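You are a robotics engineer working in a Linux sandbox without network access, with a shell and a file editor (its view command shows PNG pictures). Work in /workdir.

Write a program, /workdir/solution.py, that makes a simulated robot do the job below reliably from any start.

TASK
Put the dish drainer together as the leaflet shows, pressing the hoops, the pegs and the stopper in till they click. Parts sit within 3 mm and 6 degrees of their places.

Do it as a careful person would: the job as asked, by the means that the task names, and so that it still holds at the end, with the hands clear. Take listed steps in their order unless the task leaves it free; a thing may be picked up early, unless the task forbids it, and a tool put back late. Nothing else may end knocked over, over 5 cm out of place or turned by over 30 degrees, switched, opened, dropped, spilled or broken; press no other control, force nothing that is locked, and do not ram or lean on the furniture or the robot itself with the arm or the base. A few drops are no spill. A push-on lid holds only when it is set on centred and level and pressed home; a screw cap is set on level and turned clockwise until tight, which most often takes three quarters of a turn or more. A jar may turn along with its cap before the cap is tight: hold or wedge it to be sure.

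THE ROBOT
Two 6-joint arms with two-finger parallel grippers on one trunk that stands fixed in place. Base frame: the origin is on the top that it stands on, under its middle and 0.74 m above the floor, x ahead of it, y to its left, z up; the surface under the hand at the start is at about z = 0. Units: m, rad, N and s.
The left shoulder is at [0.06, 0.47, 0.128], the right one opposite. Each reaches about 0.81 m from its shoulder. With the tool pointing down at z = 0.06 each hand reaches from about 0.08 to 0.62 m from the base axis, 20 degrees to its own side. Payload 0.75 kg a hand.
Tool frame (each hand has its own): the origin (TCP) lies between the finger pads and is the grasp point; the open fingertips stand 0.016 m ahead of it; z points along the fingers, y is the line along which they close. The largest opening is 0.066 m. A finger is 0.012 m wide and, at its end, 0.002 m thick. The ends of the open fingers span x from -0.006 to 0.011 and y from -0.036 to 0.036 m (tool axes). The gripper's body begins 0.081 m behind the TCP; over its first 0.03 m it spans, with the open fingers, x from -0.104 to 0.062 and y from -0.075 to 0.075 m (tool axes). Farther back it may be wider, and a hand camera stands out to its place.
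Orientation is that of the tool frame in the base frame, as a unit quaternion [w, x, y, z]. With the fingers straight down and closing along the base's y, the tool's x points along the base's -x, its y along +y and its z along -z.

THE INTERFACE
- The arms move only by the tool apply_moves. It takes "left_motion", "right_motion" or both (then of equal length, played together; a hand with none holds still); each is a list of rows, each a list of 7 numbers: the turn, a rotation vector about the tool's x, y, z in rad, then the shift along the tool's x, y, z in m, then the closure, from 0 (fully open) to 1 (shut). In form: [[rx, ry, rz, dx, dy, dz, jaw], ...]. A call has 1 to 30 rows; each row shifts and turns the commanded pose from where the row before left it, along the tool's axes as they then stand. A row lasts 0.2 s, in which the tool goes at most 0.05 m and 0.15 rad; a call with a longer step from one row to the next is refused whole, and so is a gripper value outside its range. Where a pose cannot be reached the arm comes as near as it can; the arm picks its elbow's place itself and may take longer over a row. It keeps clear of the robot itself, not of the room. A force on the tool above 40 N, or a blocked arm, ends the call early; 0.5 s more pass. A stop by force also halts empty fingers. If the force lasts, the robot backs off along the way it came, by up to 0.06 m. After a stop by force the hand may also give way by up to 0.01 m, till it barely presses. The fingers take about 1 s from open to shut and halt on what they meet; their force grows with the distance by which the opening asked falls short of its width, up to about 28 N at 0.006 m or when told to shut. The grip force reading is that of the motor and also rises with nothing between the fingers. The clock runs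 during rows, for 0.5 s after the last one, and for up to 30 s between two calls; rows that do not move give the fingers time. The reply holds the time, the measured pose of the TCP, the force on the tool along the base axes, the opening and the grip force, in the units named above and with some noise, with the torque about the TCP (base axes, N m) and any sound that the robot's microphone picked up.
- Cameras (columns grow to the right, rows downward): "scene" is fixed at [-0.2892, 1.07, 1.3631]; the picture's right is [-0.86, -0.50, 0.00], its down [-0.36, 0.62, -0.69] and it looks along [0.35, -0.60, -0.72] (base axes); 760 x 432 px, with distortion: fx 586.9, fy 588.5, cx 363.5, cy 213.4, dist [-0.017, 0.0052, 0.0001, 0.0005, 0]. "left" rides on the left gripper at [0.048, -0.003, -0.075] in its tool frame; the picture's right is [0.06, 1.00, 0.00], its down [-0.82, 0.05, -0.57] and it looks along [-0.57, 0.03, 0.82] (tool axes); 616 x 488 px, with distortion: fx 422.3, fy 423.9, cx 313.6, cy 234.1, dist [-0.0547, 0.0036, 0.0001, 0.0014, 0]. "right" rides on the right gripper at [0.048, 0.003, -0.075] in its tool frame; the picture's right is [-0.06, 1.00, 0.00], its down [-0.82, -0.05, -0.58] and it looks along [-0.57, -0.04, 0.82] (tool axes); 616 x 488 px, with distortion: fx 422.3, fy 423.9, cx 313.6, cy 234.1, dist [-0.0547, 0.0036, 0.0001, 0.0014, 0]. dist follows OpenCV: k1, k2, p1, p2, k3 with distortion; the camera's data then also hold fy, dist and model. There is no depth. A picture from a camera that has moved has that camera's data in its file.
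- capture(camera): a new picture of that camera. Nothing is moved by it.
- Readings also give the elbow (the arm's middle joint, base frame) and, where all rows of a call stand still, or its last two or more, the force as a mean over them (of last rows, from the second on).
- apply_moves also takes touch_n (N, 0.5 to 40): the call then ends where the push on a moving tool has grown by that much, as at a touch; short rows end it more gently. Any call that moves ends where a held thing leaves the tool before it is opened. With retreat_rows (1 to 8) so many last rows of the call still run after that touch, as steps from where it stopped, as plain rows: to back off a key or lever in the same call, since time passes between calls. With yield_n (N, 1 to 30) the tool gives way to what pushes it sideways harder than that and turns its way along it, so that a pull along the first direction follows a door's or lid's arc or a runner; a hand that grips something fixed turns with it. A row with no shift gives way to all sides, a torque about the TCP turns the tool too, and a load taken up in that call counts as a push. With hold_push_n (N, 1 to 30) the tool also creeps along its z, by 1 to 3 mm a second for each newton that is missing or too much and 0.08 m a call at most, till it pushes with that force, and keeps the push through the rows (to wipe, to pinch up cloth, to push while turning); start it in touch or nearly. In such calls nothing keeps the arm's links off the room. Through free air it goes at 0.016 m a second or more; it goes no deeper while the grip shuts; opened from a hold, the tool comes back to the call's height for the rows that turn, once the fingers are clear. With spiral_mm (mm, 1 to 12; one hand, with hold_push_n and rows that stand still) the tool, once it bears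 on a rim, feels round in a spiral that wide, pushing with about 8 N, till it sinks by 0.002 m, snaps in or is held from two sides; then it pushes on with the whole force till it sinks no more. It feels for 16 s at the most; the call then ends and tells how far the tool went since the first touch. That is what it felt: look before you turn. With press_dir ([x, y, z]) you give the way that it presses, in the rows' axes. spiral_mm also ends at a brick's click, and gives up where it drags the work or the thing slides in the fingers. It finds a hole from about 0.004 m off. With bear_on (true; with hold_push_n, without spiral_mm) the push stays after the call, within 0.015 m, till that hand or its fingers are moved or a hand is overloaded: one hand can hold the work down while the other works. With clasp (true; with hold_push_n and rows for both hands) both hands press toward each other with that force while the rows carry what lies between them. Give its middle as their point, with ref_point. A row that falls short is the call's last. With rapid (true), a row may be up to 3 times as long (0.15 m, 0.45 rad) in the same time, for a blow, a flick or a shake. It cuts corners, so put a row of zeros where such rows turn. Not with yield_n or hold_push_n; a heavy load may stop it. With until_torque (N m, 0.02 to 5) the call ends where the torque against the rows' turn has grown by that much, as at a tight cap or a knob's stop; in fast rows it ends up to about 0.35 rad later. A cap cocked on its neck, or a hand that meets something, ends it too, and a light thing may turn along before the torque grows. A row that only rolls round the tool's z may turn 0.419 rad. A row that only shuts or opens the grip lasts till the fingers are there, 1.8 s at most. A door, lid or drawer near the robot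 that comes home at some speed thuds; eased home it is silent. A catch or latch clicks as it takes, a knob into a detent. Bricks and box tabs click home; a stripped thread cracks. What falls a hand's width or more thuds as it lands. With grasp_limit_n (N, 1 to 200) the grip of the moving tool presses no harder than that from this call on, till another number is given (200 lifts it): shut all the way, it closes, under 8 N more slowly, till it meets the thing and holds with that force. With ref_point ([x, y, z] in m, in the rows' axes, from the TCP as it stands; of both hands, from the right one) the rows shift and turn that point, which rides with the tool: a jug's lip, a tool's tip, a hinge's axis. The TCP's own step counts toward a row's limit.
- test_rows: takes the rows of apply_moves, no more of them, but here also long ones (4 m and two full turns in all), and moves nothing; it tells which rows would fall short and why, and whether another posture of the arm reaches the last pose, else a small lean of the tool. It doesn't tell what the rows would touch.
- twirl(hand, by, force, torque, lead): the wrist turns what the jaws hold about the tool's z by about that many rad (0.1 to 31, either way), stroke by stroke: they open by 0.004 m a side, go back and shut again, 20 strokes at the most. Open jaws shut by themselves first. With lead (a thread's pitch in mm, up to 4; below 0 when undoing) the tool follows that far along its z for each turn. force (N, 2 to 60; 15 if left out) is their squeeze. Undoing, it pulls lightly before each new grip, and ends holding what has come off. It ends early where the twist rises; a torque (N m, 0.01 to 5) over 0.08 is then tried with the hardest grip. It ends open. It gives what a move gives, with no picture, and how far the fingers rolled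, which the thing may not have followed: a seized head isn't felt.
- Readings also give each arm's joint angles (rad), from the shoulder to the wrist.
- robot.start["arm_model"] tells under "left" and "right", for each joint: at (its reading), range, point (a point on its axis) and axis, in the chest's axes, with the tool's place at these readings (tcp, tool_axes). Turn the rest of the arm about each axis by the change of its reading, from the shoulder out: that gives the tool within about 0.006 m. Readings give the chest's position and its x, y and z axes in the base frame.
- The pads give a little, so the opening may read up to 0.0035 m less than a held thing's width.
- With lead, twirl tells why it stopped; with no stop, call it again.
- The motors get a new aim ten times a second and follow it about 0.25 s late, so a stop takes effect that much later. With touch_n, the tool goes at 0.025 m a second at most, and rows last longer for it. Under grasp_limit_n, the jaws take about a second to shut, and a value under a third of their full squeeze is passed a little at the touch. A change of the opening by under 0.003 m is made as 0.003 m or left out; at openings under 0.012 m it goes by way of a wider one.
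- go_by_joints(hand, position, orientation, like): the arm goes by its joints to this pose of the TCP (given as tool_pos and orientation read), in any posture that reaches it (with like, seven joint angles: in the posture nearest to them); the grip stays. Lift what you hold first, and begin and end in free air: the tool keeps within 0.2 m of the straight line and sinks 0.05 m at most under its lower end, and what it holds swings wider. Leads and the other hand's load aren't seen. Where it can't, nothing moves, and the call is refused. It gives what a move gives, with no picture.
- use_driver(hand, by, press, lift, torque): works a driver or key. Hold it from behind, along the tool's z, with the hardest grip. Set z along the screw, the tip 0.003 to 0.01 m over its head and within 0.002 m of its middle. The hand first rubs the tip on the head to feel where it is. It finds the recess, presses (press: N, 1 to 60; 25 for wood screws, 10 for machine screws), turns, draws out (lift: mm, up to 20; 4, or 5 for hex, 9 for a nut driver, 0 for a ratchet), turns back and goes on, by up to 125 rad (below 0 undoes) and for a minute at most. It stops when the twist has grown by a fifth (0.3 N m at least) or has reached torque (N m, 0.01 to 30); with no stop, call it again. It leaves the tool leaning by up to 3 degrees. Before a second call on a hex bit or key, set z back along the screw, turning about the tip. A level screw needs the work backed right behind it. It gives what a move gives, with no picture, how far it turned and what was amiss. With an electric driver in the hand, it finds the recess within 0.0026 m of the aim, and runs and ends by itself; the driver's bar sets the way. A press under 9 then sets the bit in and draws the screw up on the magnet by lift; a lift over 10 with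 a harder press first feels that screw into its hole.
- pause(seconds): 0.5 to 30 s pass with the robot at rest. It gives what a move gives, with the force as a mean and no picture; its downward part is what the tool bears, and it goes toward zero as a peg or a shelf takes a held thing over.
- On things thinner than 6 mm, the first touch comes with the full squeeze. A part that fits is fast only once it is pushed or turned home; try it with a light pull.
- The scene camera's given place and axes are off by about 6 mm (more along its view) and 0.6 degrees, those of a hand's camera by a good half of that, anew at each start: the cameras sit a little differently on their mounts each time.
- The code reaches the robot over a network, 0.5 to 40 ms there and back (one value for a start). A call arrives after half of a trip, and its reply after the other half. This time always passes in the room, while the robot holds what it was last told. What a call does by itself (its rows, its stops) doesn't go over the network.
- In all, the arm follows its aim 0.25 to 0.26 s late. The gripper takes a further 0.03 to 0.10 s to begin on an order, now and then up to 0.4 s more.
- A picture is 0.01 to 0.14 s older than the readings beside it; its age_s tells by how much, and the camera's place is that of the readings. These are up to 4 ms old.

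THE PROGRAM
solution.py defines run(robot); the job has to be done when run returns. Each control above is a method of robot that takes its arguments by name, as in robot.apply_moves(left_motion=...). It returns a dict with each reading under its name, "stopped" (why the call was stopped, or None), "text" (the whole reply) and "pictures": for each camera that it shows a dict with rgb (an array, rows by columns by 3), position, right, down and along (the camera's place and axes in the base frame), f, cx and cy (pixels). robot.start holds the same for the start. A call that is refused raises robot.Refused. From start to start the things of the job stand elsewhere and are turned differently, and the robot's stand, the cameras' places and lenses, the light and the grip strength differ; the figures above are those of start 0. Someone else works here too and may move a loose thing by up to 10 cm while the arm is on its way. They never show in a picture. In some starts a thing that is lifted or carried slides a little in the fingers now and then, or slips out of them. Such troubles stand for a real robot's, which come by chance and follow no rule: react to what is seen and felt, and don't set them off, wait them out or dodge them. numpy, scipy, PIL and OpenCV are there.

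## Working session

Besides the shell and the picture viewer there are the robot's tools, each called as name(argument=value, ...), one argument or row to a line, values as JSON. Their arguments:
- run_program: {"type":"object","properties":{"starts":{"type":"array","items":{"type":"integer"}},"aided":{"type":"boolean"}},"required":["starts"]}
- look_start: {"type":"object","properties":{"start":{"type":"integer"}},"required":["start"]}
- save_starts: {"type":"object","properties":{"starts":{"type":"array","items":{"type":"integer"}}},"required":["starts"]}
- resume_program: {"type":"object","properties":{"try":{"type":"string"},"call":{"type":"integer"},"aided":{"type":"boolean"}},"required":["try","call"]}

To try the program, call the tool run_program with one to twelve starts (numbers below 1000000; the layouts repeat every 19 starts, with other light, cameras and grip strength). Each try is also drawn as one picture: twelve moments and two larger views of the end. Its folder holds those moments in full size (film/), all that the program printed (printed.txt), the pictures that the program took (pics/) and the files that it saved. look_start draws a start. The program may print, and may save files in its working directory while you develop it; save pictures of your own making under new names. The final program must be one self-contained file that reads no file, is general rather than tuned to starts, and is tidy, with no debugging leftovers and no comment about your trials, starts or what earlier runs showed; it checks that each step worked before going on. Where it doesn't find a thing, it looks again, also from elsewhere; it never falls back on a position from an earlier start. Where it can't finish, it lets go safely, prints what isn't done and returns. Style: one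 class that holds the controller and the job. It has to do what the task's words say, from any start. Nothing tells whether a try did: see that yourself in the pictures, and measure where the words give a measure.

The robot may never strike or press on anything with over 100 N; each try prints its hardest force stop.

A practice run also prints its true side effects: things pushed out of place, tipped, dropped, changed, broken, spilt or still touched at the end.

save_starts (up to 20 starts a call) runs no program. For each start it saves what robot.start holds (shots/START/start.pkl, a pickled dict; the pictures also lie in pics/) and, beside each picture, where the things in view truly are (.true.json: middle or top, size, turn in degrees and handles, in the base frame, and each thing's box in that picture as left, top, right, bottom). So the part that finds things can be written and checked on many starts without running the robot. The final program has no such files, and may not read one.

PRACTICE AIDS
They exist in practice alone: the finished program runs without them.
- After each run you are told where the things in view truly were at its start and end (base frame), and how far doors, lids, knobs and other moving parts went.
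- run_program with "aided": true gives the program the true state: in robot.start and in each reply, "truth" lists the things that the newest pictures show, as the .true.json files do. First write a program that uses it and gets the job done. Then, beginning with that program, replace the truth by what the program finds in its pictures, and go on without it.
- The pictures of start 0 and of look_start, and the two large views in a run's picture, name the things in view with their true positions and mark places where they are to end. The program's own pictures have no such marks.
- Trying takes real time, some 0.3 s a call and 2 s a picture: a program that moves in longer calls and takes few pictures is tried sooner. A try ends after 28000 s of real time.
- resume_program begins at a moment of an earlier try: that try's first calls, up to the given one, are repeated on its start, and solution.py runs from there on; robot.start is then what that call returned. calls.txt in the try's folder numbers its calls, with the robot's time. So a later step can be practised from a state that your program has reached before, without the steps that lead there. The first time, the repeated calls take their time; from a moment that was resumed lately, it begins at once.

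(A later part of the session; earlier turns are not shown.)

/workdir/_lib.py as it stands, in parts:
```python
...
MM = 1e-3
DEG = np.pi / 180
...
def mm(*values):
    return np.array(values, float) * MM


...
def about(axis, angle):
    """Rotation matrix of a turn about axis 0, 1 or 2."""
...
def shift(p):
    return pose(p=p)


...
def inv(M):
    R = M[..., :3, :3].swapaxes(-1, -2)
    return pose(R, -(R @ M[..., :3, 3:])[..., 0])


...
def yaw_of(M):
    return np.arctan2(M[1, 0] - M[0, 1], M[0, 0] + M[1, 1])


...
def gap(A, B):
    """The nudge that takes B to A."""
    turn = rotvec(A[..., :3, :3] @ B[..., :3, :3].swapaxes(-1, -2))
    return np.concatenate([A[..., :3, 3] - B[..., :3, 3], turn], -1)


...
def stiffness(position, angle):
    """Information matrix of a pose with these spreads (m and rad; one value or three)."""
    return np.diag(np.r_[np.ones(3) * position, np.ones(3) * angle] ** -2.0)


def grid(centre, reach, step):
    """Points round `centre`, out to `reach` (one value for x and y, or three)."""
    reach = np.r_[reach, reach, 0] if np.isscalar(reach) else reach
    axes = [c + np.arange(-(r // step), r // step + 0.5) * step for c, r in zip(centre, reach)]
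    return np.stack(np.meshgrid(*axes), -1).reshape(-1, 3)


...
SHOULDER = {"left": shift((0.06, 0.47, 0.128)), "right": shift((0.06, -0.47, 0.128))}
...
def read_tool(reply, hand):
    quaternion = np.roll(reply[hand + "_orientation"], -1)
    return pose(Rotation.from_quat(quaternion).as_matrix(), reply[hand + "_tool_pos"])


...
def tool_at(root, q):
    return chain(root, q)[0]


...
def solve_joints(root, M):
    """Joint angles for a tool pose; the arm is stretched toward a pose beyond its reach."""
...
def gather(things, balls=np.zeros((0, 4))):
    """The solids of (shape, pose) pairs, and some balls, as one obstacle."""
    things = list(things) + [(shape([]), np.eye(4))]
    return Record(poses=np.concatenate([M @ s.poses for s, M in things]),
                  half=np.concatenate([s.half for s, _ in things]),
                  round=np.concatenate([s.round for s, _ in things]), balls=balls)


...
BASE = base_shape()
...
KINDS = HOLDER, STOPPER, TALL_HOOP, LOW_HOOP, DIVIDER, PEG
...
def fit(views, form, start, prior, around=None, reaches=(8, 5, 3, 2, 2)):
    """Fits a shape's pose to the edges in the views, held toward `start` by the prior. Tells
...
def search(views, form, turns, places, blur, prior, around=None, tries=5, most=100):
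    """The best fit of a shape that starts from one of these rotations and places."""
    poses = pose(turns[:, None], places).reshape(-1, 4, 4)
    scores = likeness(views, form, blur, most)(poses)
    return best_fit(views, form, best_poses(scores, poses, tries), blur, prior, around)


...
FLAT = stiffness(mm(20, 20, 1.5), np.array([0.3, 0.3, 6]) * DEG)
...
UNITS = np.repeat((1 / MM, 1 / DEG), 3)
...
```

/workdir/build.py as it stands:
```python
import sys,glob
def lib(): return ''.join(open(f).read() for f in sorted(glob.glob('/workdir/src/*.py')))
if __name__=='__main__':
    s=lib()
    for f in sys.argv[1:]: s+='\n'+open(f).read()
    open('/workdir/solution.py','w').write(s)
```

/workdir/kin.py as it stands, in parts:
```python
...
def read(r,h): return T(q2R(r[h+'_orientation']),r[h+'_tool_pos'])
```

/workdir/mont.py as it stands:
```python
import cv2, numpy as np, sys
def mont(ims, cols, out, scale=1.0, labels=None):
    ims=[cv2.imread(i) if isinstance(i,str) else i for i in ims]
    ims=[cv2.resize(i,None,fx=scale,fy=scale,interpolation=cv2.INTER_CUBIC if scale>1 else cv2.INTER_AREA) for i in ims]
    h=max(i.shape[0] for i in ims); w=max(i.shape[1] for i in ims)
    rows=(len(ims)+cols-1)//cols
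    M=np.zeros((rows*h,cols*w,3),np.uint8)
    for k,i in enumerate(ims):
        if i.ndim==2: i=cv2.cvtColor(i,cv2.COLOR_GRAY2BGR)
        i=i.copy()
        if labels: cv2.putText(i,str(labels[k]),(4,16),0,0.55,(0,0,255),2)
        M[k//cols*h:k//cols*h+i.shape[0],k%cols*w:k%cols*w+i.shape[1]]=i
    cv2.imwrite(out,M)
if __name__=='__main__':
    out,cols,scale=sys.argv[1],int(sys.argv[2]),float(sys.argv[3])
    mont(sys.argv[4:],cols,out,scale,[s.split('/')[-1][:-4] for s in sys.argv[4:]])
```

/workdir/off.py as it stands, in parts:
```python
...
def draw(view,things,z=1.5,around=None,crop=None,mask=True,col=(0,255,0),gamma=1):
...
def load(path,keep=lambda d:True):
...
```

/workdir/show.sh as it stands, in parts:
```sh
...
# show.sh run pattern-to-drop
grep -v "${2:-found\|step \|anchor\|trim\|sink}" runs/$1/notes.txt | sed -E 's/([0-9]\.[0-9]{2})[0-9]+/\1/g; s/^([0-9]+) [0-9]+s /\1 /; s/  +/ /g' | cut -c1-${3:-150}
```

```bash
cd /workdir; sed -n 441,467p runs/010_start13/notes.txt | grep -v "step \|anchor" | sed -E 's/([0-9]\.[0-9]{2})[0-9]+/\1/g; s/^([0-9]+) [0-9]+s /\1 /; s/  +/ /g' | cut -c1-150; echo ...;  sed -n 645,930p runs/010_start13/notes.txt | grep -v "step \|trim\|sink" | sed -E 's/([0-9]\.[0-9]{2})[0-9]+/\1/g; s/^([0-9]+) [0-9]+s /\1 /; s/  +/ /g' | cut -c1-130 | awk '!/press/ || (++n%3==0)' | sed -n 1,150p
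```

```text
544 ===== tall hoop 11
544 pick tall hoop left 0.26 w12 at [ 0. 1.5 57. ] tilt 0
548 refit tall hoop 27 0.82 [ 1.29 0.15 0.98 0.14 -0.43 0.27]
552 trim 4 [ 0.24 -0.49 0.43] [ 0. 0.06 -0.03]
552 at grip [-0.59 0.31 0.51 -0. -0.07 0.03]
553 shut 0.01 0.01 33.3 [-0.59 0.51 -0.19 0.08 0.01 0.03]
563 refit tall hoop 251 0.86 [-0.4 -0.73 -1.7 -0.42 -0.04 0.09]
564 trim 12 [0.46 2.19 1.13 0.6 2.03 0.85] [-0.11 -0.44 -0.01]
565 trim 11 [-2.18 -0. 0.98 -2.11 0.19 0.83] [-0.1 -0.22 -0.12]
566 trim 10 [-0.07 0.69 0.44 -0.03 0.65 0.37] [-0.21 -0.12 -0. ]
567 dip 0.83 2.7 [-0.62 -0.36 11.33 -0.57 0.82 0.03]
568 dip -2.53 2.6 [-0.99 -0.52 7.97 -0.79 1.06 0.04]
569 sink 0.7 [-1.06 -0.86 2.66 -0.01 0.13 0.01]
570 press 2.89 [-7. 8.1 0.9] [ 0.63 8.18 -7.96 -0.82 8.19 0.98] 11.2 [-1.47 -1.17 1.4 -0.34 0.48 0. ]
571 press 2.87 [-0.4 1.3 6.7] [ 0.46 8.71 -8.74 -0.28 2.82 0.59] 11.2 [ 0.01 0.11 1.38 -0.12 0.24 0.01]
572 press 2.66 [ 1.7 -2.1 14.3] [-0.77 9.02 -8.48 1.3 0.99 0.99] 11.2 [ 0.4 0.35 1.16 -0. 0.24 -0.1 ]
573 # ['heard: snap']
573 press 1.23 [ 1.8 0. 15.6] [ -0.19 4.54 3.14 3.22 -10.25 0.72] 11.2 [-0.35 0.83 -0.27 0.23 0.12 -0.08]
574 press 1.23 [ 3.1 -1. 18.6] [ -0.05 4.27 3.54 3.22 -10.39 0.85] 11.2 [-0.45 0.83 -0.27 0.23 0.12 -0.08]
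578 refit tall hoop 69 0.99 [-0.4 -0.34 0.74 -0.2 -0.08 0.15]
578 check [-0.4 -0.34 0.74 -0.2 -0.08 0.15]
...
757 fixture base 1643 0.73 [-0.33 -0.53 0.57 0.05 -0.11 -0.06]
757 fixture rack 7 1.0 [ 1.75 -0.17 0.19 -0.01 -0.02 0.14]
757 fixture tray 89 0.9 [-1.62 -1.12 -0.47 0.07 -0.04 0.04]
757 stock low hoop 365 0.7 [-0.59 -0.16 1.3 0.58 0.32 -0.32]
757 stock low hoop 391 0.67 [-0.51 -0.43 1.24 0.15 0.17 -0.03]
757 stock low hoop 378 0.65 [-0.39 -0.67 1.16 -0.25 0.63 -0.1 ]
757 stock low hoop 335 0.64 [-0.25 -0.35 0.98 0.37 0.2 -0.18]
757 stock tall hoop 324 0.6 [ 0.15 -0.01 1.47 0.34 0.66 0.09]
757 stock tall hoop 425 0.67 [ 0.86 -0.22 1.24 0.24 -0.87 -0.18]
757 stock tall hoop 525 0.64 [-0.27 -0.69 1.17 -0.16 0.25 0.12]
757 stock peg 187 0.7 [ 0.3 -0.44 -0.48 0.17 0.95 0. ]
757 stock peg 232 0.74 [-0.1 -0.69 0.64 -0.1 0.26 0. ]
757 stock peg 231 0.74 [-0.2 -0.75 0.51 0.46 0.7 0. ]
757 stock peg 231 0.74 [-0.48 -0.62 1.09 0.06 -0.01 -0. ]
757 stock divider 69 0.91 [-0.94 0.57 0.81 0.26 -0.81 0.01]
757 stock divider 52 0.88 [-0.29 0.72 0.49 0.59 -1.31 0.74]
757 stock holder 213 0.83 [-1.51 -0.11 -0.06 0.21 0.57 -0.02]
757 stock holder 249 0.86 [-0.77 0.04 0.03 0.06 -0.05 -0.21]
757 stock stopper 122 0.84 [-0.45 -0.59 0.3 -0.81 -0.77 -0. ]
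757 hunt tall hoop 332 0.64 [336.74 124.55 80.92]
757 found tall hoop [336.74 124.55 80.92] [0. 0. 1.]
757 hunt low hoop 233 0.65 [336.77 89.58 60.92]
757 found low hoop [336.77 89.58 60.92] [0.01 0. 1. ]
757 hunt low hoop 127 0.81 [337.54 -15.13 60.92]
757 found low hoop [337.54 -15.13 60.92] [ 0.01 -0. 1. ]
759 anchor 137 0.78 [-0.38 0.12 0.14 -0.09 -0.17 -0.05]
761 anchor 147 0.84 [-0.3 -0.1 0.16 -0.08 -0.08 -0.09]
763 anchor 123 0.76 [-0.75 -0.08 0.47 -0.07 0.13 -0.18]
763 hunt tall hoop 498 0.65 [337.15 124.88 81.04]
765 anchor 161 0.64 [-0.14 -0.16 0.32 0.09 0.02 -0.08]
766 # ['heard: pop, pop, pop']
767 anchor 57 0.22 [-1.15 -0.14 -1.92 0.1 0.03 -0.26]
769 anchor 56 0.2 [-0.8 0.09 -2.88 0.27 0.29 -0.02]
769 hunt low hoop 294 0.52 [337.54 90.13 61.2 ]
773 anchor 63 0.29 [-0.66 -1.74 -1.44 -0.05 0.23 -0.05]
775 anchor 68 0.38 [-1.96 -0.56 0.31 -0.02 0.18 -0.31]
777 anchor 91 0.39 [-1.88 -0.6 0.46 0.07 0.19 -0.35]
777 hunt low hoop 179 0.41 [335.62 -4.02 61.68]
777 ===== tall hoop 9
788 fixture base 1084 0.31 [-2.5 5.3 -0.54 0.02 0. -0.19]
788 fixture rack 694 0.88 [ 0.56 -0.09 0.4 0.03 -0.07 -0.08]
788 fixture tray 0 0.0 [0. 0. 0. 0. 0. 0.]
788 stock tall hoop 453 0.69 [-2.04 5.99 0.41 3.48 -0.17 0.1 ]
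788 stock tall hoop 306 0.74 [-1.77 4.85 0.24 2.47 -0.88 0.68]
788 stock peg 85 0.74 [ 1.9 6.43 -1.14 0.22 0.35 0. ]
788 hunt tall hoop 107 0.84 [335.51 137.69 79.02]
788 hunt low hoop 72 0.46 [537.47 204.12 49.85]
800 fixture base 1380 0.29 [-1.3 0.02 -2.98 0.02 0.14 -0.27]
800 fixture rack 428 0.76 [ 0.39 0.41 0.06 -0.04 -0.06 -0.01]
800 fixture tray 1 1.0 [-1.92 0.07 -0.01 -0. 0. 0.33]
800 stock tall hoop 338 0.72 [-1.4 6.38 0.56 3.48 -0.58 0.01]
800 stock tall hoop 331 0.71 [-1.8 6.2 0.31 3.36 -0.6 0.19]
800 stock peg 315 0.27 [-1.87 -3.73 -1.14 0.1 4.4 -0. ]
800 stock peg 241 0.32 [ 4.79 -1.15 -1.88 0.54 -1.18 0. ]
800 stock peg 116 0.41 [ 4.84 -3.39 -2.33 -0.18 -0.17 -0. ]
800 hunt tall hoop 179 0.68 [335.55 139.44 78.98]
800 found tall hoop [335.55 139.44 78.98] [-0.02 0.07 1. ]
800 hunt low hoop 149 0.74 [334.97 100.34 60.15]
800 found low hoop [334.97 100.34 60.15] [-0. 0.03 1. ]
800 hunt low hoop 94 0.35 [571.43 197.87 44.62]
802 anchor 38 0.24 [-1.62 0.43 -0.88 -0.02 0.05 -0.13]
804 anchor 80 0.41 [-2.37 0.03 0.15 0.21 0.16 -0.17]
806 anchor 42 0.2 [-1.5 0.99 -0.51 -0.12 0.14 -0.15]
806 hunt tall hoop 278 0.59 [335.24 140.05 80.49]
808 anchor 43 0.23 [-0.66 1.56 -2.3 -0.21 0.17 -0.37]
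810 anchor 101 0.28 [-1.13 -1.02 -2.16 0.15 0.11 -0.27]
812 anchor 99 0.27 [-1.62 0.17 -1.12 0.12 0.16 -0.24]
812 hunt low hoop 258 0.53 [334.79 100.67 61.52]
824 fixture base 39 0.31 [-4.08 0.79 -0.2 -0.02 -0. -0.79]
824 fixture rack 528 0.85 [ 0.21 0.33 0.51 -0.15 -0.08 -0.02]
824 fixture tray 0 0.0 [0. 0. 0. 0. 0. 0.]
824 hunt tall hoop 118 0.56 [687. 521.53 49.14]
824 hunt low hoop 86 0.34 [704.7 480.72 34.09]
834 fixture base 857 0.31 [-2.57 -0.83 0.26 0.02 0.03 -0.32]
834 fixture rack 300 0.9 [ 1.13 -0.72 -0.14 -0.2 -0.03 -0.09]
834 fixture tray 0 0.0 [0. 0. 0. 0. 0. 0.]
834 stock tall hoop 317 0.59 [-1.34 6.24 0.17 3. -0.38 -0.02]
834 stock tall hoop 331 0.31 [-1.77 2.24 3.06 0.91 -0.44 -1.17]
834 hunt tall hoop 162 0.65 [335.55 139.73 84.47]
834 found tall hoop [335.55 139.73 84.47] [-0.02 0.06 1. ]
834 hunt low hoop 124 0.6 [333.43 100.45 59.44]
834 found low hoop [333.43 100.45 59.44] [0.01 0.01 1. ]
834 hunt low hoop 80 0.66 [333.68 65.33 59.78]
836 anchor 64 0.27 [-0.66 0.95 -2.43 -0.21 0.26 -0.41]
838 anchor 86 0.39 [-2.17 0.01 0.15 0.09 0.1 -0.14]
840 anchor 105 0.33 [-1.98 -0.41 -0.52 0.16 0.12 -0.24]
840 hunt tall hoop 303 0.57 [335.38 139.61 77.57]
842 anchor 91 0.27 [-1.49 0.57 -1.23 0.19 -0.03 -0.27]
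844 anchor 47 0.21 [-0.17 0.04 -0.31 -0.04 0.02 -0.31]
846 anchor 59 0.2 [-1.34 -0.27 -1.27 -0.04 0.13 -0.08]
846 hunt low hoop 210 0.49 [334.77 101.29 60.64]
858 fixture base 6 0.83 [ 0.02 -2.55 0.02 -0. 0. -0.63]
858 fixture rack 388 0.95 [-0.32 0.2 0.83 -0.13 0.09 -0.04]
858 fixture tray 0 0.0 [0. 0. 0. 0. 0. 0.]
858 hunt tall hoop 15 0.15 [156.13 354.34 12.52]
858 hunt low hoop 27 0.1 [147.85 392.18 50.83]
870 fixture base 2446 0.29 [-2.63 -0.07 0.03 0.03 -0.19 -0.36]
870 fixture rack 0 0.0 [0. 0. 0. 0. 0. 0.]
870 fixture tray 219 0.87 [-1.73 -1.13 -0.92 0.1 -0.07 0.1 ]
870 stock low hoop 516 0.28 [ 0.95 2.65 0.99 -3.15 -2.52 0.91]
870 stock low hoop 525 0.23 [ 1.1 3.52 1.34 -0.72 -2.17 0.58]
870 stock tall hoop 268 0.4 [-1.98 0.65 -0.26 -2.47 -0.83 0.02]
870 stock tall hoop 434 0.4 [ 0.4 0.96 -0.98 -1.86 -3.38 0.57]
870 stock peg 216 0.32 [-0.15 -4.11 -5.47 0.17 -0.52 -0. ]
870 stock peg 175 0.27 [-0.61 1.57 -0.33 3.92 0.33 0. ]
870 stock peg 202 0.79 [-2.32 9.91 1.94 0.7 0.42 0. ]
870 stock divider 230 0.7 [-5.7 6.31 -0.96 -3.65 0.23 -0.1 ]
870 stock divider 169 0.6 [-2.99 5.44 -1.89 -3.13 -1.33 -0.24]
870 stock holder 402 0.89 [-4.89 9.05 -1.15 -0.07 -0.24 -0.39]
870 stock holder 512 0.86 [-4.95 8.62 -1.51 -0.18 0.38 -0.08]
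870 stock stopper 129 0.97 [-2.29 8.81 -1.91 -1.35 0.08 0. ]
870 hunt tall hoop 274 0.6 [334.67 140.86 80.08]
870 found tall hoop [334.67 140.86 80.08] [-0.01 0.06 1. ]
870 hunt low hoop 303 0.63 [334.5 100.97 60.97]
870 found low hoop [334.5 100.97 60.97] [0.01 0.01 1. ]
870 hunt low hoop 194 0.71 [334.77 65.21 60.24]
872 anchor 39 0.21 [-0.65 0.86 -0.53 -0.09 -0.03 -0.2 ]
874 anchor 30 0.16 [-0.84 0.13 -0.62 -0.04 0.01 -0.1 ]
876 anchor 35 0.17 [-1.28 0.73 0.1 0.04 0.01 0.15]
876 hunt tall hoop 414 0.59 [335.02 140.27 80.97]
878 anchor 45 0.18 [-1.14 0.47 -0.04 -0.08 0.15 -0. ]
880 anchor 58 0.2 [-1.4 -0.29 -1.12 -0.07 0.23 -0.2 ]
882 anchor 66 0.23 [-1.91 0.31 -1.05 0.1 -0.02 -0.21]
882 hunt low hoop 447 0.61 [335.14 101.47 61.08]
893 fixture base 1792 0.28 [-2.33 0.6 -0.86 0.06 0.19 -0.39]
893 fixture rack 0 0.0 [0. 0. 0. 0. 0. 0.]
893 fixture tray 71 0.83 [-1.45 -0.47 -1.27 -0.01 -0.03 0.05]
893 stock low hoop 282 0.2 [ 1.42 3.1 -3.44 -0.02 -2.45 -0.14]
893 stock low hoop 254 0.12 [ 1.3 1.29 -1.47 4.33 -3.3 -0.78]
893 stock tall hoop 211 0.33 [ 1.3 3.53 0.07 -0.22 -2.39 -0.1 ]
893 stock peg 145 0.36 [-0.01 -2.72 0.15 0.04 0.55 -0. ]
893 stock peg 199 0.29 [ 4.71 -0.94 0.15 0.9 -1.25 0. ]
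893 stock peg 243 0.29 [ 1.48 -3.26 4.11 0.64 -1.25 -0. ]
893 stock peg 243 0.33 [ 0.1 -2.09 3.55 0.14 0.19 -0. ]
893 stock divider 205 0.49 [-4.71 8.07 -0.7 -2.4 0.24 -0.99]
893 stock holder 457 0.28 [-3. 4.43 -1.07 4.76 -0.71 2.62]
893 stock stopper 162 0.98 [-2.58 10.49 -0.64 -1.46 -0.51 -0. ]
893 hunt tall hoop 135 0.7 [335.24 140.4 81.23]
893 hunt low hoop 191 0.79 [334.83 -3.52 59.56]
893 found low hoop [334.83 -3.52 59.56] [ 0. -0. 1.]
893 hunt low hoop 156 0.8 [335.43 31.76 59.94]
896 anchor 66 0.26 [-0.39 0.68 0.24 -0.05 0.17 -0.31]
898 anchor 57 0.21 [-0.12 0.39 -1.38 -0.05 -0.1 -0.32]
900 anchor 81 0.27 [-1.04 -0.69 1.95 0.05 0.2 -0.2 ]
900 hunt low hoop 298 0.7 [335.35 -4.02 59.58]
900 found low hoop [335.35 -4.02 59.58] [0.01 0.01 1. ]
913 fixture base 1584 0.37 [-2.37 -1.4 0.73 -0.01 0.02 -0.38]
913 fixture rack 0 0.0 [0. 0. 0. 0. 0. 0.]
913 fixture tray 77 0.75 [-1.12 -1.54 -0.02 0.09 -0.02 0.24]
913 stock low hoop 300 0.5 [-2.79 5.8 0.7 -0.56 -0.29 -5.3 ]
```

```bash
cd /workdir; rng(){ awk -v a=$2 -v b=$3 '$1>=a && $1<=b' runs/$1/notes.txt | grep -v "${4:-step \|trim\|anchor}" | sed -E 's/([0-9]\.[0-9]{2})[0-9]+/\1/g; s/^([0-9]+) [0-9]+s /\1 /; s/  +/ /g' | cut -c1-${5:-140}; }; declare -f rng > rng.sh; echo "--18"; rng 010_start18 660 730; echo "--30"; rng 010_start30 84 160 'step \|trim\|anchor\|stock\|press\|fixture'
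```

```text
--18
672 dip 4.44 -3.6 [-0.83 0.63 31.94 1.05 -0.09 -0.06]
673 dip -7.03 2.0 [ 0.64 -0.66 20.46 1.67 -0.47 -0.15]
674 sink 0.9 [ 0.85 -0.45 15.37 0.07 -0.19 -0.11]
675 sink 15.1 [ 0.94 -0.11 0.78 0.62 -0.46 -0.04]
676 press 2.28 [-0.3 2.2 12.3] [-0.19 0.06 -0.11 -0.01 0.05 -0.19] 53.0 [ 0.83 -0.1 0.78 0.62 -0.46 -0.04]
680 refit holder 66 0.7 [-0.52 0.52 0.1 0.09 0.04 0.13]
680 check [-0.52 0.52 0.1 0.09 0.04 0.13]
680 ===== divider 14
680 pick divider right 0.22 w8 at [ 1.5 0. 52. ] tilt 0
683 refit divider 41 0.98 [-0.11 -0.01 0.49 -0.07 -0.11 0.45]
687 # ['stopped in row 4 (right hand): the force on the tool passed its limit at 41 N (the readings are from after the stop); the commanded 
687 SETBACK the right arm was stopped: stopped in row 4 (right hand): the force on the tool passed its limit at 41 N (the readings are from 
703 fixture base 680 0.78 [-0.46 -0.07 0.58 -0.13 0.03 0.01]
703 fixture rack 0 0.0 [0. 0. 0. 0. 0. 0.]
703 fixture tray 419 0.85 [-0.15 -0.18 0.09 -0.03 0.03 0. ]
703 stock divider 331 0.99 [-0.43 -0.07 -0.44 -0.46 0.12 0.36]
703 stock divider 336 0.96 [-1.6 0.19 -0.38 -0.06 -1.51 -0.33]
703 ===== divider 14
703 pick divider right 0.22 w8 at [ 1.5 0. 52. ] tilt 0
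705 refit divider 35 0.74 [-0.48 -0.59 0.33 0.68 0.09 0.79]
709 at grip [ 0.28 -0.41 -1.03 -0.19 0.18 -0.3 ]
710 shut 0.00 0.00 31.1 [ 0.28 -0.41 -1.23 -0.19 0.18 -0.3 ]
718 refit holder 180 0.84 [-0.25 -0.26 0.17 -0.24 0.02 0.2 ]
718 refit divider 146 0.81 [ 0.48 -0.88 -0.07 -0.17 0.78 -0.47]
730 dip 4.95 -0.3 [-2. -2.95 93.45 -0.66 0.31 0.01]
--30
87 hunt stopper 339 0.79 [ 314.96 -328.88 21.03]
87 found stopper [ 314.96 -328.88 21.03] [ 0.85 -0.4 -0.35]
87 ===== stopper 0
87 pick stopper right 0.97 w28 at [ 10.05 0. -10.14] tilt 105
89 refit stopper 38 0.88 [ 0.32 0.28 1.06 0.18 -0.08 0.53]
93 at grip [-0.07 0.78 1.01 -0.03 -0.25 0.11]
94 shut 0.02 0.02 32.9 [-0.65 0.67 0.01 -0.24 0.02 0.06]
112 hunt stopper 235 0.96 [ 345.65 -426.33 12.49]
112 found stopper [ 345.65 -426.33 12.49] [ 0.46 -0.83 -0.32]
119 hunt stopper 347 0.86 [ 345.75 -426.02 12.55]
119 found stopper [ 345.75 -426.02 12.55] [ 0.47 -0.82 -0.32]
119 SETBACK the stopper had to be moved into the open
119 ===== stopper 0
119 pick stopper right 2.55 w28 at [ 10.05 0. -10.14] tilt 105
121 refit stopper 39 0.91 [ 0.47 0.16 -0.27 1.09 0.68 -0.16]
125 at grip [0.09 0.24 0.52 0.09 0.16 0.22]
126 shut 0.02 0.02 33.5 [ 0.09 0.36 0.03 0.09 -0.09 0.05]
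127 pass left 1.86 w14 at [ 3.7 0. 18.41] tilt 30
133 refit stopper 32 0.5 [-0.16 0.17 0.21 1.53 2.57 -1.14]
133 search 30 0.47 [-0.19 0.14 0.21 1.59 2.73 -1.23]
133 SETBACK the stopper does not show in the fingers
133 ===== stopper 0
133 pass left 1.86 w14 at [ 3.7 0. 18.41] tilt 30
138 refit stopper 48 0.67 [ 0.64 -0.33 0.35 0.84 0.72 0.07]
138 search 48 0.66 [ 0.62 -0.39 0.32 0.84 0.6 0.21]
141 refit stopper 28 0.8 [ 0.3 -0.39 -0.12 0.02 0.13 -0.11]
145 at grip [-0.35 -0.16 -0.39 -0.12 0.29 0.13]
146 shut 0.01 0.01 33.1 [ 0.35 -0.35 -0.59 -0.12 0.03 0.11]
157 refit stopper 82 0.87 [-0.54 -1.17 -0.29 0.39 0.58 -0. ]
```

```bash
cd /workdir; . rng.sh; grep -n "stopped in row" runs/010_start18/notes.txt | cut -c1-100; cat > t21.py <<'EOF'
from off import *
L=pickle.load(open('runs/'+sys.argv[1]+'/log.pkl','rb')); a,b=map(int,sys.argv[2:4]); h=sys.argv[4]
off,mount,gm,root=L['cal'][h]
for n,(name,_,r) in enumerate(L['log'],1):
    if a<=n<=b and name!='capture':
        q=solve_joints(SHOULDER[h],read_tool(r,h)); T=tool_at(root,q+off)
        print(n,name[:5],T[:3,3]/MM,'z',T[:3,2],'y',T[:3,1],'F',np.array(r[h+'_wrist_force']),'o %.1f'%(r[h+'_opening']/MM),'q',q,(r.get('stopped') or '')[:30],r.get('heard') or '')
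EOF
python3 t21.py 010_start18 680 712 right | cut -c1-190
```

```text
432:551 1058s    # ['stopped in row 2 (left hand): the force on the tool passed its limit at 40 N (t
571:687 1217s    # ['stopped in row 4 (right hand): the force on the tool passed its limit at 41 N (
572:687 1217s SETBACK the right arm was stopped: stopped in row 4 (right hand): the force on the too
681 apply [138.83  45.73 145.42] z [ 0.01  0.   -1.  ] y [-0.99 -0.17 -0.01] F [ 0.1 -0.9 -4.8] o 66.0 q [ 1.41  0.61  0.95 -0.02  1.62 -0.36]  
682 apply [ 282.69 -354.93  173.97] z [ 0.01  0.01 -1.  ] y [-1.   -0.08 -0.01] F [6.6 4.9 3.4] o 66.0 q [ 0.46 -0.34  2.11 -0.01  1.41 -1.21]  
684 apply [ 282.5  -355.44  173.71] z [ 0.01  0.01 -1.  ] y [-1.   -0.08 -0.01] F [7.  2.5 3. ] o 17.8 q [ 0.46 -0.35  2.11 -0.01  1.4  -1.21]  
685 apply [ 285.13 -356.79  144.45] z [-0. -0. -1.] y [-1.   -0.07  0.  ] F [-0.2 -0.2  4.9] o 17.8 q [ 0.46 -0.3   2.18 -0.01  1.31 -1.22]  
686 apply [ 291.05 -356.48  138.66] z [ 0.03  0.   -1.  ] y [-1.   -0.07 -0.03] F [ 0.4 -2.7 29.8] o 17.4 q [ 0.45 -0.3   2.19 -0.02  1.26 -1.22]  
687 apply [ 291.45 -356.38  138.38] z [ 0.04  0.01 -1.  ] y [-1.   -0.07 -0.04] F [-6.3 -2.7  8.2] o 16.9 q [ 0.45 -0.31  2.2  -0.02  1.25 -1.21] stopped in row 4 (right hand): 
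688 apply [ 291.4  -356.54  138.59] z [ 0.04  0.02 -1.  ] y [-1.   -0.07 -0.04] F [0.  0.3 7.6] o 17.2 q [ 0.45 -0.31  2.2  -0.01  1.25 -1.22]  
689 apply [ 292.3  -357.01  172.48] z [ 0.06  0.02 -1.  ] y [-1.   -0.07 -0.06] F [-0.4 -0.2 -6.5] o 17.8 q [ 0.45 -0.35  2.12 -0.02  1.35 -1.22]  
690 go_by [ 292.54 -357.45  172.19] z [ 0.06  0.03 -1.  ] y [-1.   -0.07 -0.06] F [1.4 1.9 4.8] o 17.8 q [ 0.44 -0.35  2.12 -0.01  1.35 -1.23]  
691 apply [ 292.55 -357.56  172.09] z [ 0.06  0.03 -1.  ] y [-1.   -0.07 -0.06] F [0.2 0.5 2.5] o 66.0 q [ 0.44 -0.35  2.12 -0.01  1.35 -1.23]  
692 apply [ 268.69 -469.86  296.23] z [ 0.02 -0.28 -0.96] y [-1.   -0.08  0.  ] F [ 0.3 -0.6 -4.4] o 66.0 q [ 0.25 -0.46  1.82 -0.3   1.87 -1.5 ]  
694 apply [ 413.35 -393.62  295.73] z [ 0.32 -0.16 -0.93] y [-0.19 -0.98  0.11] F [-7.3 -2.6 -5.5] o 66.0 q [ 0.35 -0.15  1.56 -0.28  1.52 -2.65]  
696 apply [ 361.07 -368.77  323.11] z [ 0.43 -0.05 -0.9 ] y [-0.02 -1.    0.04] F [6.6 3.9 5.9] o 66.0 q [ 0.47 -0.36  1.68 -0.25  1.47 -2.71]  
698 apply [ 326.35 -476.3   259.59] z [ 0.34 -0.21 -0.92] y [-0.85 -0.49 -0.2 ] F [6.4 2.4 4.9] o 66.0 q [ 0.17 -0.52  2.01 -0.28  1.38 -1.9 ]  
700 apply [ 227.53 -498.59  231.44] z [ 0.11 -0.08 -0.99] y [-0.93  0.34 -0.13] F [6.3 0.3 4.3] o 66.0 q [-0.09 -0.71  2.17 -0.08  1.61 -1.34]  
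702 apply [ 246.03 -451.08  279.93] z [-0.08 -0.18 -0.98] y [-1.   -0.01  0.08] F [-5.1 -2.1 -7.2] o 66.0 q [ 0.26 -0.48  1.87 -0.17  1.91 -1.4 ]  
704 apply [ 287.54 -355.14  169.43] z [ 0.02 -0.01 -1.  ] y [-1.   -0.08 -0.02] F [ 0.5 -0.9  5.8] o 66.0 q [ 0.47 -0.33  2.11 -0.03  1.39 -1.2 ]  
706 apply [ 287.05 -355.24  167.23] z [ 0.02 -0.01 -1.  ] y [-1.   -0.08 -0.02] F [3.3 1.  4.6] o 18.3 q [ 0.47 -0.33  2.12 -0.03  1.38 -1.2 ]  
707 apply [ 287.74 -357.1   147.18] z [ 0.03  0.01 -1.  ] y [-1.   -0.09 -0.03] F [-0.1  0.2  5.4] o 18.3 q [ 0.45 -0.32  2.18 -0.01  1.29 -1.24]  
708 apply [ 286.59 -357.03  129.75] z [ 0.02  0.01 -1.  ] y [-1.   -0.09 -0.02] F [0.1 0.3 4.4] o 18.3 q [ 0.46 -0.3   2.23 -0.01  1.23 -1.24]  
709 apply [ 288.53 -356.64  117.75] z [ 0.03  0.01 -1.  ] y [-1.   -0.09 -0.03] F [ 0.6 -0.2  4. ] o 18.3 q [ 0.45 -0.28  2.25 -0.02  1.19 -1.23]  
710 apply [ 288.53 -356.65  117.55] z [ 0.03  0.01 -1.  ] y [-1.   -0.09 -0.03] F [0.9 0.9 4.7] o 6.8 q [ 0.45 -0.28  2.25 -0.02  1.19 -1.23]  
711 apply [ 289.2  -355.78  158.46] z [ 0.03  0.01 -1.  ] y [-1.   -0.09 -0.03] F [ 0.4  0.5 -6.2] o 6.8 q [ 0.45 -0.33  2.15 -0.01  1.33 -1.23]  
712 apply [154.67 -45.86 224.32] z [-0.01  0.   -1.  ] y [-0.17  0.99  0.  ] F [ -1.9 -12.2  -4.1] o 6.8 q [ 1.34  0.26  1.24 -0.01  1.68  1.14]  
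```

```bash
cd /workdir; . rng.sh; echo "--10"; rng 010_start10 655 745 'step \|trim\|anchor\|stock\|press\|fixture\|sink'; echo "--16"; rng 010_start16 415 450 'step \|trim\|anchor\|stock\|press\|fixture\|sink';  echo "--9"; rng 010_start9 655 680 'step \|trim\|anchor\|stock\|press\|fixture\|sink'; grep -c blocked runs/010_*/notes.txt; grep -c fingertips runs/010_*/notes.txt
```

```text
--10
657 refit holder 78 0.86 [ 0.75 -0.08 -0.24 -0.61 0.11 0.33]
657 check [ 0.75 -0.08 -0.24 -0.61 0.11 0.33]
657 ===== divider 14
657 pick divider right 1.43 w8 at [-3.58 0. 50.8 ] tilt 60
661 refit divider 20 0.62 [-0.41 0.18 0.72 0.26 0.28 0.1 ]
661 search 24 0.89 [-0.11 -9.86 1.91 0.46 -0.11 0.56]
661 SETBACK the divider has moved
661 ===== divider 14
661 pick divider right 1.43 w8 at [-3.58 0. 50.8 ] tilt 60
663 refit divider 26 0.79 [-0.14 0.06 -0.4 0.27 0.29 0.21]
667 at grip [-0.23 -0.62 0.12 0.1 -0.04 -0.11]
668 shut 0.00 0.00 33.0 [-0.33 -0.21 -0.09 0.1 -0.12 0.02]
677 refit holder 161 0.82 [-0.04 0.44 0.01 -0.17 0.05 0.35]
677 refit divider 83 0.44 [ 0.4 8.35 -0.67 0.56 -0.33 1.29]
677 search 136 0.72 [ 1.36 9.18 -0.65 -0.58 0.66 -0.34]
677 SETBACK the divider does not show in the fingers
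677 ===== divider 14
684 refit holder 146 0.75 [-0.17 0.03 0.24 0. 0.17 -0.27]
684 refit divider 29 0.16 [ 0.13 -0.63 0.14 -0.89 1.37 -0.29]
684 search 135 0.78 [ 0.53 9.61 -0.49 -1.11 0.2 -0.4 ]
684 SETBACK the divider has shifted in the fingers
684 ===== divider 14
691 refit holder 153 0.82 [-0.21 0.31 0.13 0.19 0.18 0.2 ]
691 refit divider 135 0.86 [-0.04 0.56 0.31 0.28 0.16 0.3 ]
695 dip 4.84 3.4 [ 0.5 -1.38 93.35 -0.15 -0.17 -0.02]
696 dip 3.76 5.2 [ 0.64 -1.59 92.27 0.07 -0.16 -0.08]
697 dip 3.76 0.6 [ 0.44 -1.62 92.27 0.07 -0.16 -0.09]
698 dip 3.76 5.4 [ 0.43 -1.52 92.27 0.07 -0.16 -0.09]
699 dip 3.76 4.2 [ 0.63 -1.49 92.27 0.07 -0.16 -0.08]
699 blocked 0
706 refit holder 171 0.89 [ 0.5 -0.32 -0.38 0.15 -0.09 -0.21]
706 refit divider 152 0.8 [ 0.51 -0.44 -1. -0.01 0.06 -0.17]
720 dip 3.50 4.2 [-0.46 1.23 92. 0.21 0.02 -0.07]
721 dip -5.00 -0.8 [-1.5 1.29 83.5 0.27 0.78 0.08]
739 refit holder 69 0.92 [-0.16 -0.28 -0.02 -0. 0.03 -0.02]
739 refit divider 23 1.0 [ 0.29 -0.09 0.03 -0.3 -0.32 0.15]
739 check [ 0.29 -0.09 0.03 -0.3 -0.32 0.15]
739 ===== divider 15
739 pick divider right 1.88 w3 at [ 14.47 0. -14.65] tilt 45
744 refit divider 25 1.0 [-0.03 -0.44 0.13 -0.49 0.11 0.24]
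--16
418 at grip [-0.76 -0.6 -1.01 0.25 0.13 0.06]
419 shut 0.01 0.01 32.9 [-0.58 -1.83 -1.14 -0.25 0.12 -0.03]
429 refit low hoop 119 0.54 [ 0.51 0.03 3.19 -1.06 -0.07 0.16]
429 search 153 0.71 [ 0.46 -0.14 -5.34 -0.96 -0.07 0.12]
429 SETBACK the low hoop does not show in the fingers
429 ===== low hoop 8
437 refit low hoop 135 0.63 [ 0.89 0.72 -0.01 -0.95 0.31 0.27]
437 search 182 0.75 [ 0.89 0.64 -5.96 -1.06 0.33 0.26]
437 SETBACK the low hoop has shifted in the fingers
437 ===== low hoop 8
446 refit low hoop 187 0.76 [ 0.41 1.59 0.56 -0.44 0.14 -0.26]
--9
658 at grip [-0.59 -0.47 -0.96 -0. 0.21 0.06]
659 shut 0.05 0.05 32.6 [-1.74 -0.19 -1.49 0.14 0.26 -0.18]
669 refit holder 75 0.37 [ 1.43 0.47 0.87 -0.89 -3.28 -0.7 ]
669 search 174 0.83 [ 2.01 0.34 -10.08 -0.87 -3.15 -0.76]
669 SETBACK the holder has shifted in the fingers
669 ===== holder 13
676 refit holder 188 0.85 [-0.07 0.37 -0.17 0.21 0.06 -0.03]
runs/010_start10/notes.txt:1
runs/010_start12/notes.txt:1
runs/010_start13/notes.txt:9
runs/010_start14/notes.txt:0
runs/010_start15/notes.txt:0
runs/010_start16/notes.txt:3
runs/010_start17/notes.txt:1
runs/010_start18/notes.txt:2
runs/010_start30/notes.txt:2
runs/010_start9/notes.txt:0
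runs/010_start10/notes.txt:2
runs/010_start12/notes.txt:2
runs/010_start13/notes.txt:7
runs/010_start14/notes.txt:2
runs/010_start15/notes.txt:1
runs/010_start16/notes.txt:0
runs/010_start17/notes.txt:2
runs/010_start18/notes.txt:2
runs/010_start30/notes.txt:0
runs/010_start9/notes.txt:2
```

```bash
cd /workdir; grep "fixture base" runs/010_start13/notes.txt | awk '{printf "%s:%s/%s ", $1,$5,$6}' | cut -c1-1500; echo; grep MOVED runs/010_start13/notes.txt; cat > t22.py <<'EOF'
from off import *
KN={k.name:k for k in KINDS}
txt=open('runs/010_start13/notes.txt').read().split('\n')
N=[int(l.split()[0]) for l in txt if 'fixture base' in l and int(l.split()[4])>500]
LL=pickle.load(open('runs/010_start13/log.pkl','rb'))
def group(n):
    k=max(i for i,d in enumerate(LL['views']) if d['n']<=n); prev=max([int(l.split()[0]) for l in txt if l and int(l.split()[0])<n and '#' not in l])
    return load('runs/010_start13',lambda d:prev<d['n']<=n)['V']
if __name__=='__main__':
  for n in map(int,sys.argv[1:]):
    V=group(n); M=V[-1].base; around=gather([(KN[k].form,P) for k,P in V[-1].parts]); t=time.time()
    f=fit(V,BASE,M,FLAT,around)
    g=search(V,BASE,about(2,yaw_of(M)+np.arange(-40,41,4)*DEG),grid(M[:3,3],.12,.008),8,FLAT,around,most=140)
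    h=fit(V,BASE,shift(mm(-2,10.5,0))@M,FLAT,around)
    print(n,len(V),*['%d %.2f %s |'%(x.hits,x.share,(gap(x.pose,M)*UNITS)[[0,1,5]]) for x in(f,g,h)],'%.0fs'%(time.time()-t))
EOF
python3 t22.py 788 800 834 870 893 913 940
```

```text
757:1643/0.73 788:1084/0.31 800:1380/0.29 824:39/0.31 834:857/0.31 858:6/0.83 870:2446/0.29 893:1792/0.28 913:1584/0.37 930:388/0.35 940:464/0.43 952:163/0.5 964:148/0.64 976:106/0.7 1052:1256/0.69 1064:1384/0.61 1082:342/0.7 1094:1338/0.59 1118:0/0.0 1130:2003/0.59 1154:1837/0.54 1184:1788/0.58 1213:722/0.55 1223:464/0.56 1235:232/0.67 1247:10/0.8 1259:0/0.0 1290:2552/0.56 1339:3114/0.36 1394:1910/0.35 1555:1678/0.56 1605:3340/0.06 1629:1809/0.09 1657:2239/0.07 1737:552/0.08 1767:1304/0.11 1795:2263/0.07 1852:819/0.08 1862:711/0.02 1874:0/0.0 1886:479/0.0 1898:0/0.0 1911:2874/0.01 1923:1882/0.02 1953:1772/0.03 1975:1041/0.06 2005:1375/0.06 2037:2102/0.05 2084:167/0.0 2094:547/0.03 2106:0/0.0 2116:192/0.0 2126:0/0.0 2139:3388/0.04 2179:1817/0.03 2201:1895/0.03 2231:1759/0.06 2267:1096/0.11 2309:2935/0.09 2376:1707/0.07 2394:102/0.19 2406:976/0.09 2416:0/0.0 2428:327/0.11 2438:11/0.36 2452:3409/0.06 2489:2032/0.04 2512:2406/0.05 2556:215/0.05 2568:994/0.05 2586:35/0.0 2598:749/0.12 2608:0/0.0 2619:2892/0.06 2666:2468/0.05 2710:185/0.06 2720:414/0.05 2732:0/0.0 2742:758/0.11 2754:0/0.0 2767:3439/0.05 2810:2458/0.04 2826:3513/0.06 2868:2490/0.07 2909:200/0.02 2921:757/0.07 2933:0/0.0 2945:826/0.09 2955:0/0.0 2966:2582/0.06 3009:2055/0.06 3021:2263/0.07 3045:2170/0.08 3063:1436/0.07 3111:1141/0.07 3151:1/0.0 3163:110/0.07 3182:3267/0.08 3213:97/0.0 3223:881/0.08 3235:0/0.0 3245:838/0.11 3263:0/0.0 3276:3140/0.06 3312:2705/0.08 3322:2186/0.1 3362:1569/0.07 3410:2096/0.12 3464:139/

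940 1933s MOVED base [-1.83 10.48  0.    0.    0.   -0.38]
1082 2257s MOVED base [-2.06  0.6   0.    0.    0.    0.15]
3045 8646s MOVED rack [-11.72  27.13   0.    -0.14  -0.03   8.58]
3464 10295s MOVED tray [  0.54 -19.05   0.     0.03  -0.02   4.8 ]
3707 11227s MOVED base [-12.62 -41.61   0.     0.     0.    11.13]
788 5 341 0.31 [-2.47  5.45 -0.17] | 704 0.58 [-3.37 10.8  -0.28] | 713 0.58 [-3.38 10.79 -0.29] | 2s
800 6 399 0.29 [-1.28  0.02 -0.26] | 827 0.47 [-2.35 10.87 -0.33] | 826 0.46 [-2.35 10.88 -0.34] | 2s
834 5 269 0.31 [-2.56 -0.82 -0.31] | 500 0.49 [-2.47 10.45 -0.26] | 500 0.49 [-2.47 10.46 -0.26] | 2s
870 6 702 0.29 [-2.63 -0.06 -0.36] | 1323 0.46 [-2.5  10.94 -0.33] | 1319 0.45 [-2.5  10.95 -0.33] | 3s
893 5 517 0.29 [-2.34  0.6  -0.39] | 1048 0.48 [-2.13 11.31 -0.31] | 1044 0.48 [-2.13 11.31 -0.32] | 2s
913 6 592 0.37 [-2.37 -1.4  -0.38] | 1049 0.59 [-2.42  9.49 -0.41] | 1049 0.59 [-2.43  9.49 -0.41] | 2s
940 5 200 0.43 [-1.67  2.18 -0.43] | 258 0.69 [-1.83 10.48 -0.38] | 257 0.68 [-1.83 10.49 -0.38] | 1s
```

```bash
cd /workdir; sed -i 's/shift(mm(-2,10.5,0))@M/upright(.3715,.0148,.002,-78.8*DEG)/' t22.py; python3 t22.py 1339 1605 1629 1911 2139 2452 2619 2826 3276 2>&1 | tail
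```

```text
1339 6 1127 0.36 [1.34 2.57 0.37] | 1628 0.54 [ 1.85 -8.12  0.33] | 343 0.11 [-11.06 -41.37  11.18] | 2s
1605 8 213 0.06 [ 0.36 -0.11 -0.25] | 453 0.09 [ 74.36 113.7  -36.27] | 219 0.06 [-10.4  -40.94  11.89] | 4s
1629 5 174 0.10 [ 0.02 -1.85  0.26] | 368 0.13 [-41.11  66.64  40.97] | 211 0.13 [-14.55 -41.56  11.28] | 2s
1911 6 44 0.02 [-4.13 -2.43 -2.46] | 141 0.07 [115.88  65.46  31.58] | 41 0.01 [-11.7  -39.53  12.11] | 3s
2139 6 134 0.04 [-1.14 -1.69  0.03] | 243 0.07 [ -6.68 104.83 -30.85] | 85 0.02 [-10.99 -44.05  10.74] | 2s
2452 6 216 0.06 [-0.21 -1.62 -0.02] | 1419 0.42 [-51.51  63.95  13.68] | 310 0.09 [-10.58 -41.91  11.91] | 2s
2619 5 168 0.06 [-0.17 -0.94  0.42] | 1131 0.39 [-57.66  71.68  11.24] | 191 0.06 [-12.3  -40.39  11.14] | 2s
2826 6 196 0.06 [-0.42  0.4  -0.31] | 1422 0.45 [-43.8   65.91   7.86] | 361 0.10 [-13.02 -42.16  11.46] | 2s
3276 6 198 0.06 [-0.84 -0.26 -0.22] | 1332 0.42 [-71.43  68.27   9.39] | 250 0.07 [-13.19 -42.1   11.18] | 2s
```

```bash
cd /workdir; cat > t23.py <<'EOF'
from off import *
KN={k.name:k for k in KINDS}
for run in sys.argv[1:]:
    txt=open(f'runs/{run}/notes.txt').read().split('\n')
    n=757 if '13' in run else [int(l.split()[0]) for l in txt if 'fixture base' in l][-1]
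    prev=max([int(l.split()[0]) for l in txt if l and int(l.split()[0])<n and '#' not in l])
    V=load('runs/'+run,lambda d:prev<d['n']<=n)['V']; M=V[-1].base; parts=[(KN[k],P) for k,P in V[-1].parts]
    def shares():
        o=[]
        for i,(k,P) in enumerate(parts):
            f=fit(V,k.form,P,stiffness(3*MM,3*DEG),gather([(a.form,b) for j,(a,b) in enumerate(parts) if j!=i]+[(BASE,M)])); o.append('%s%.2f'%(k.name[0],f.share))
        return ' '.join(o)
    a=shares(); s=[]
    for v in V:
        f=fit([v],BASE,M,stiffness(1.5*MM,.4*DEG),gather([(a_.form,b) for a_,b in parts]),(5,3,2,2)); s.append(round(f.share,2))
        if f.hits>60 and f.share>.52: v.cam=M@inv(f.pose)@v.cam
    print(run,np.array(s),'\n ',a,'\n ',shares())
    if '13' in run: mont([draw(v,[(k.form,P) for k,P in parts[:7]],1.1,mask=False) for v in V[:4]],2,'v/x.png')
EOF
python3 t23.py 010_start13 010_start9 010_start12 010_start16 010_start18
```

```text
010_start13 [0.76 0.76 0.79 0.81 0.81] 
  l0.70 l0.67 l0.65 l0.64 t0.60 t0.67 t0.64 p0.69 p0.74 p0.75 p0.76 d0.90 d0.89 h0.83 h0.87 s0.83 
  l0.84 l0.80 l0.75 l0.73 t0.66 t0.72 t0.70 p0.79 p0.88 p0.86 p0.90 d0.92 d0.94 h0.92 h0.95 s0.98
010_start9 [0.77 0.75 0.68 0.73 0.73] 
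  t0.68 t0.64 t0.72 l0.73 l0.71 l0.73 l0.71 p0.91 p0.94 p0.94 p0.92 d1.00 d0.98 h0.93 h0.94 s0.99 
  t0.69 t0.65 t0.68 l0.77 l0.69 l0.74 l0.72 p0.94 p0.93 p0.95 p0.91 d0.95 d0.90 h0.92 h0.92 s1.00
010_start12 [0.77 0.62 0.63 0.63 0.64] 
  t0.90 t0.89 t0.91 l0.89 l0.91 l0.90 l0.89 p0.91 p0.93 p0.95 p0.93 d0.96 d0.89 h0.91 h0.87 s0.97 
  t0.89 t0.87 t0.92 l0.89 l0.90 l0.89 l0.89 p0.91 p0.95 p0.93 p0.92 d0.98 d0.98 h0.90 h0.86 s0.95
010_start16 [0.79 0.84 0.8  0.83 0.82 0.82] 
  l0.88 l0.91 l0.88 l0.90 t0.85 t0.83 t0.88 p0.94 p0.95 p0.97 p0.99 d0.98 d0.97 h0.93 h0.94 s1.00 
  l0.87 l0.87 l0.85 l0.90 t0.85 t0.85 t0.86 p0.92 p0.96 p0.96 p0.97 d0.98 d0.99 h0.95 h0.95 s1.00
010_start18 [0.83 0.75 0.81 0.84 0.82] 
  t0.95 t0.92 t0.88 l0.83 l0.85 l0.83 l0.82 p0.96 p0.96 p0.96 p0.95 d0.80 d0.75 h0.88 h0.78 s0.99 
  t0.95 t0.91 t0.89 l0.86 l0.84 l0.82 l0.83 p0.96 p0.95 p0.96 p0.95 d0.86 d0.84 h0.91 h0.78 s1.00
```

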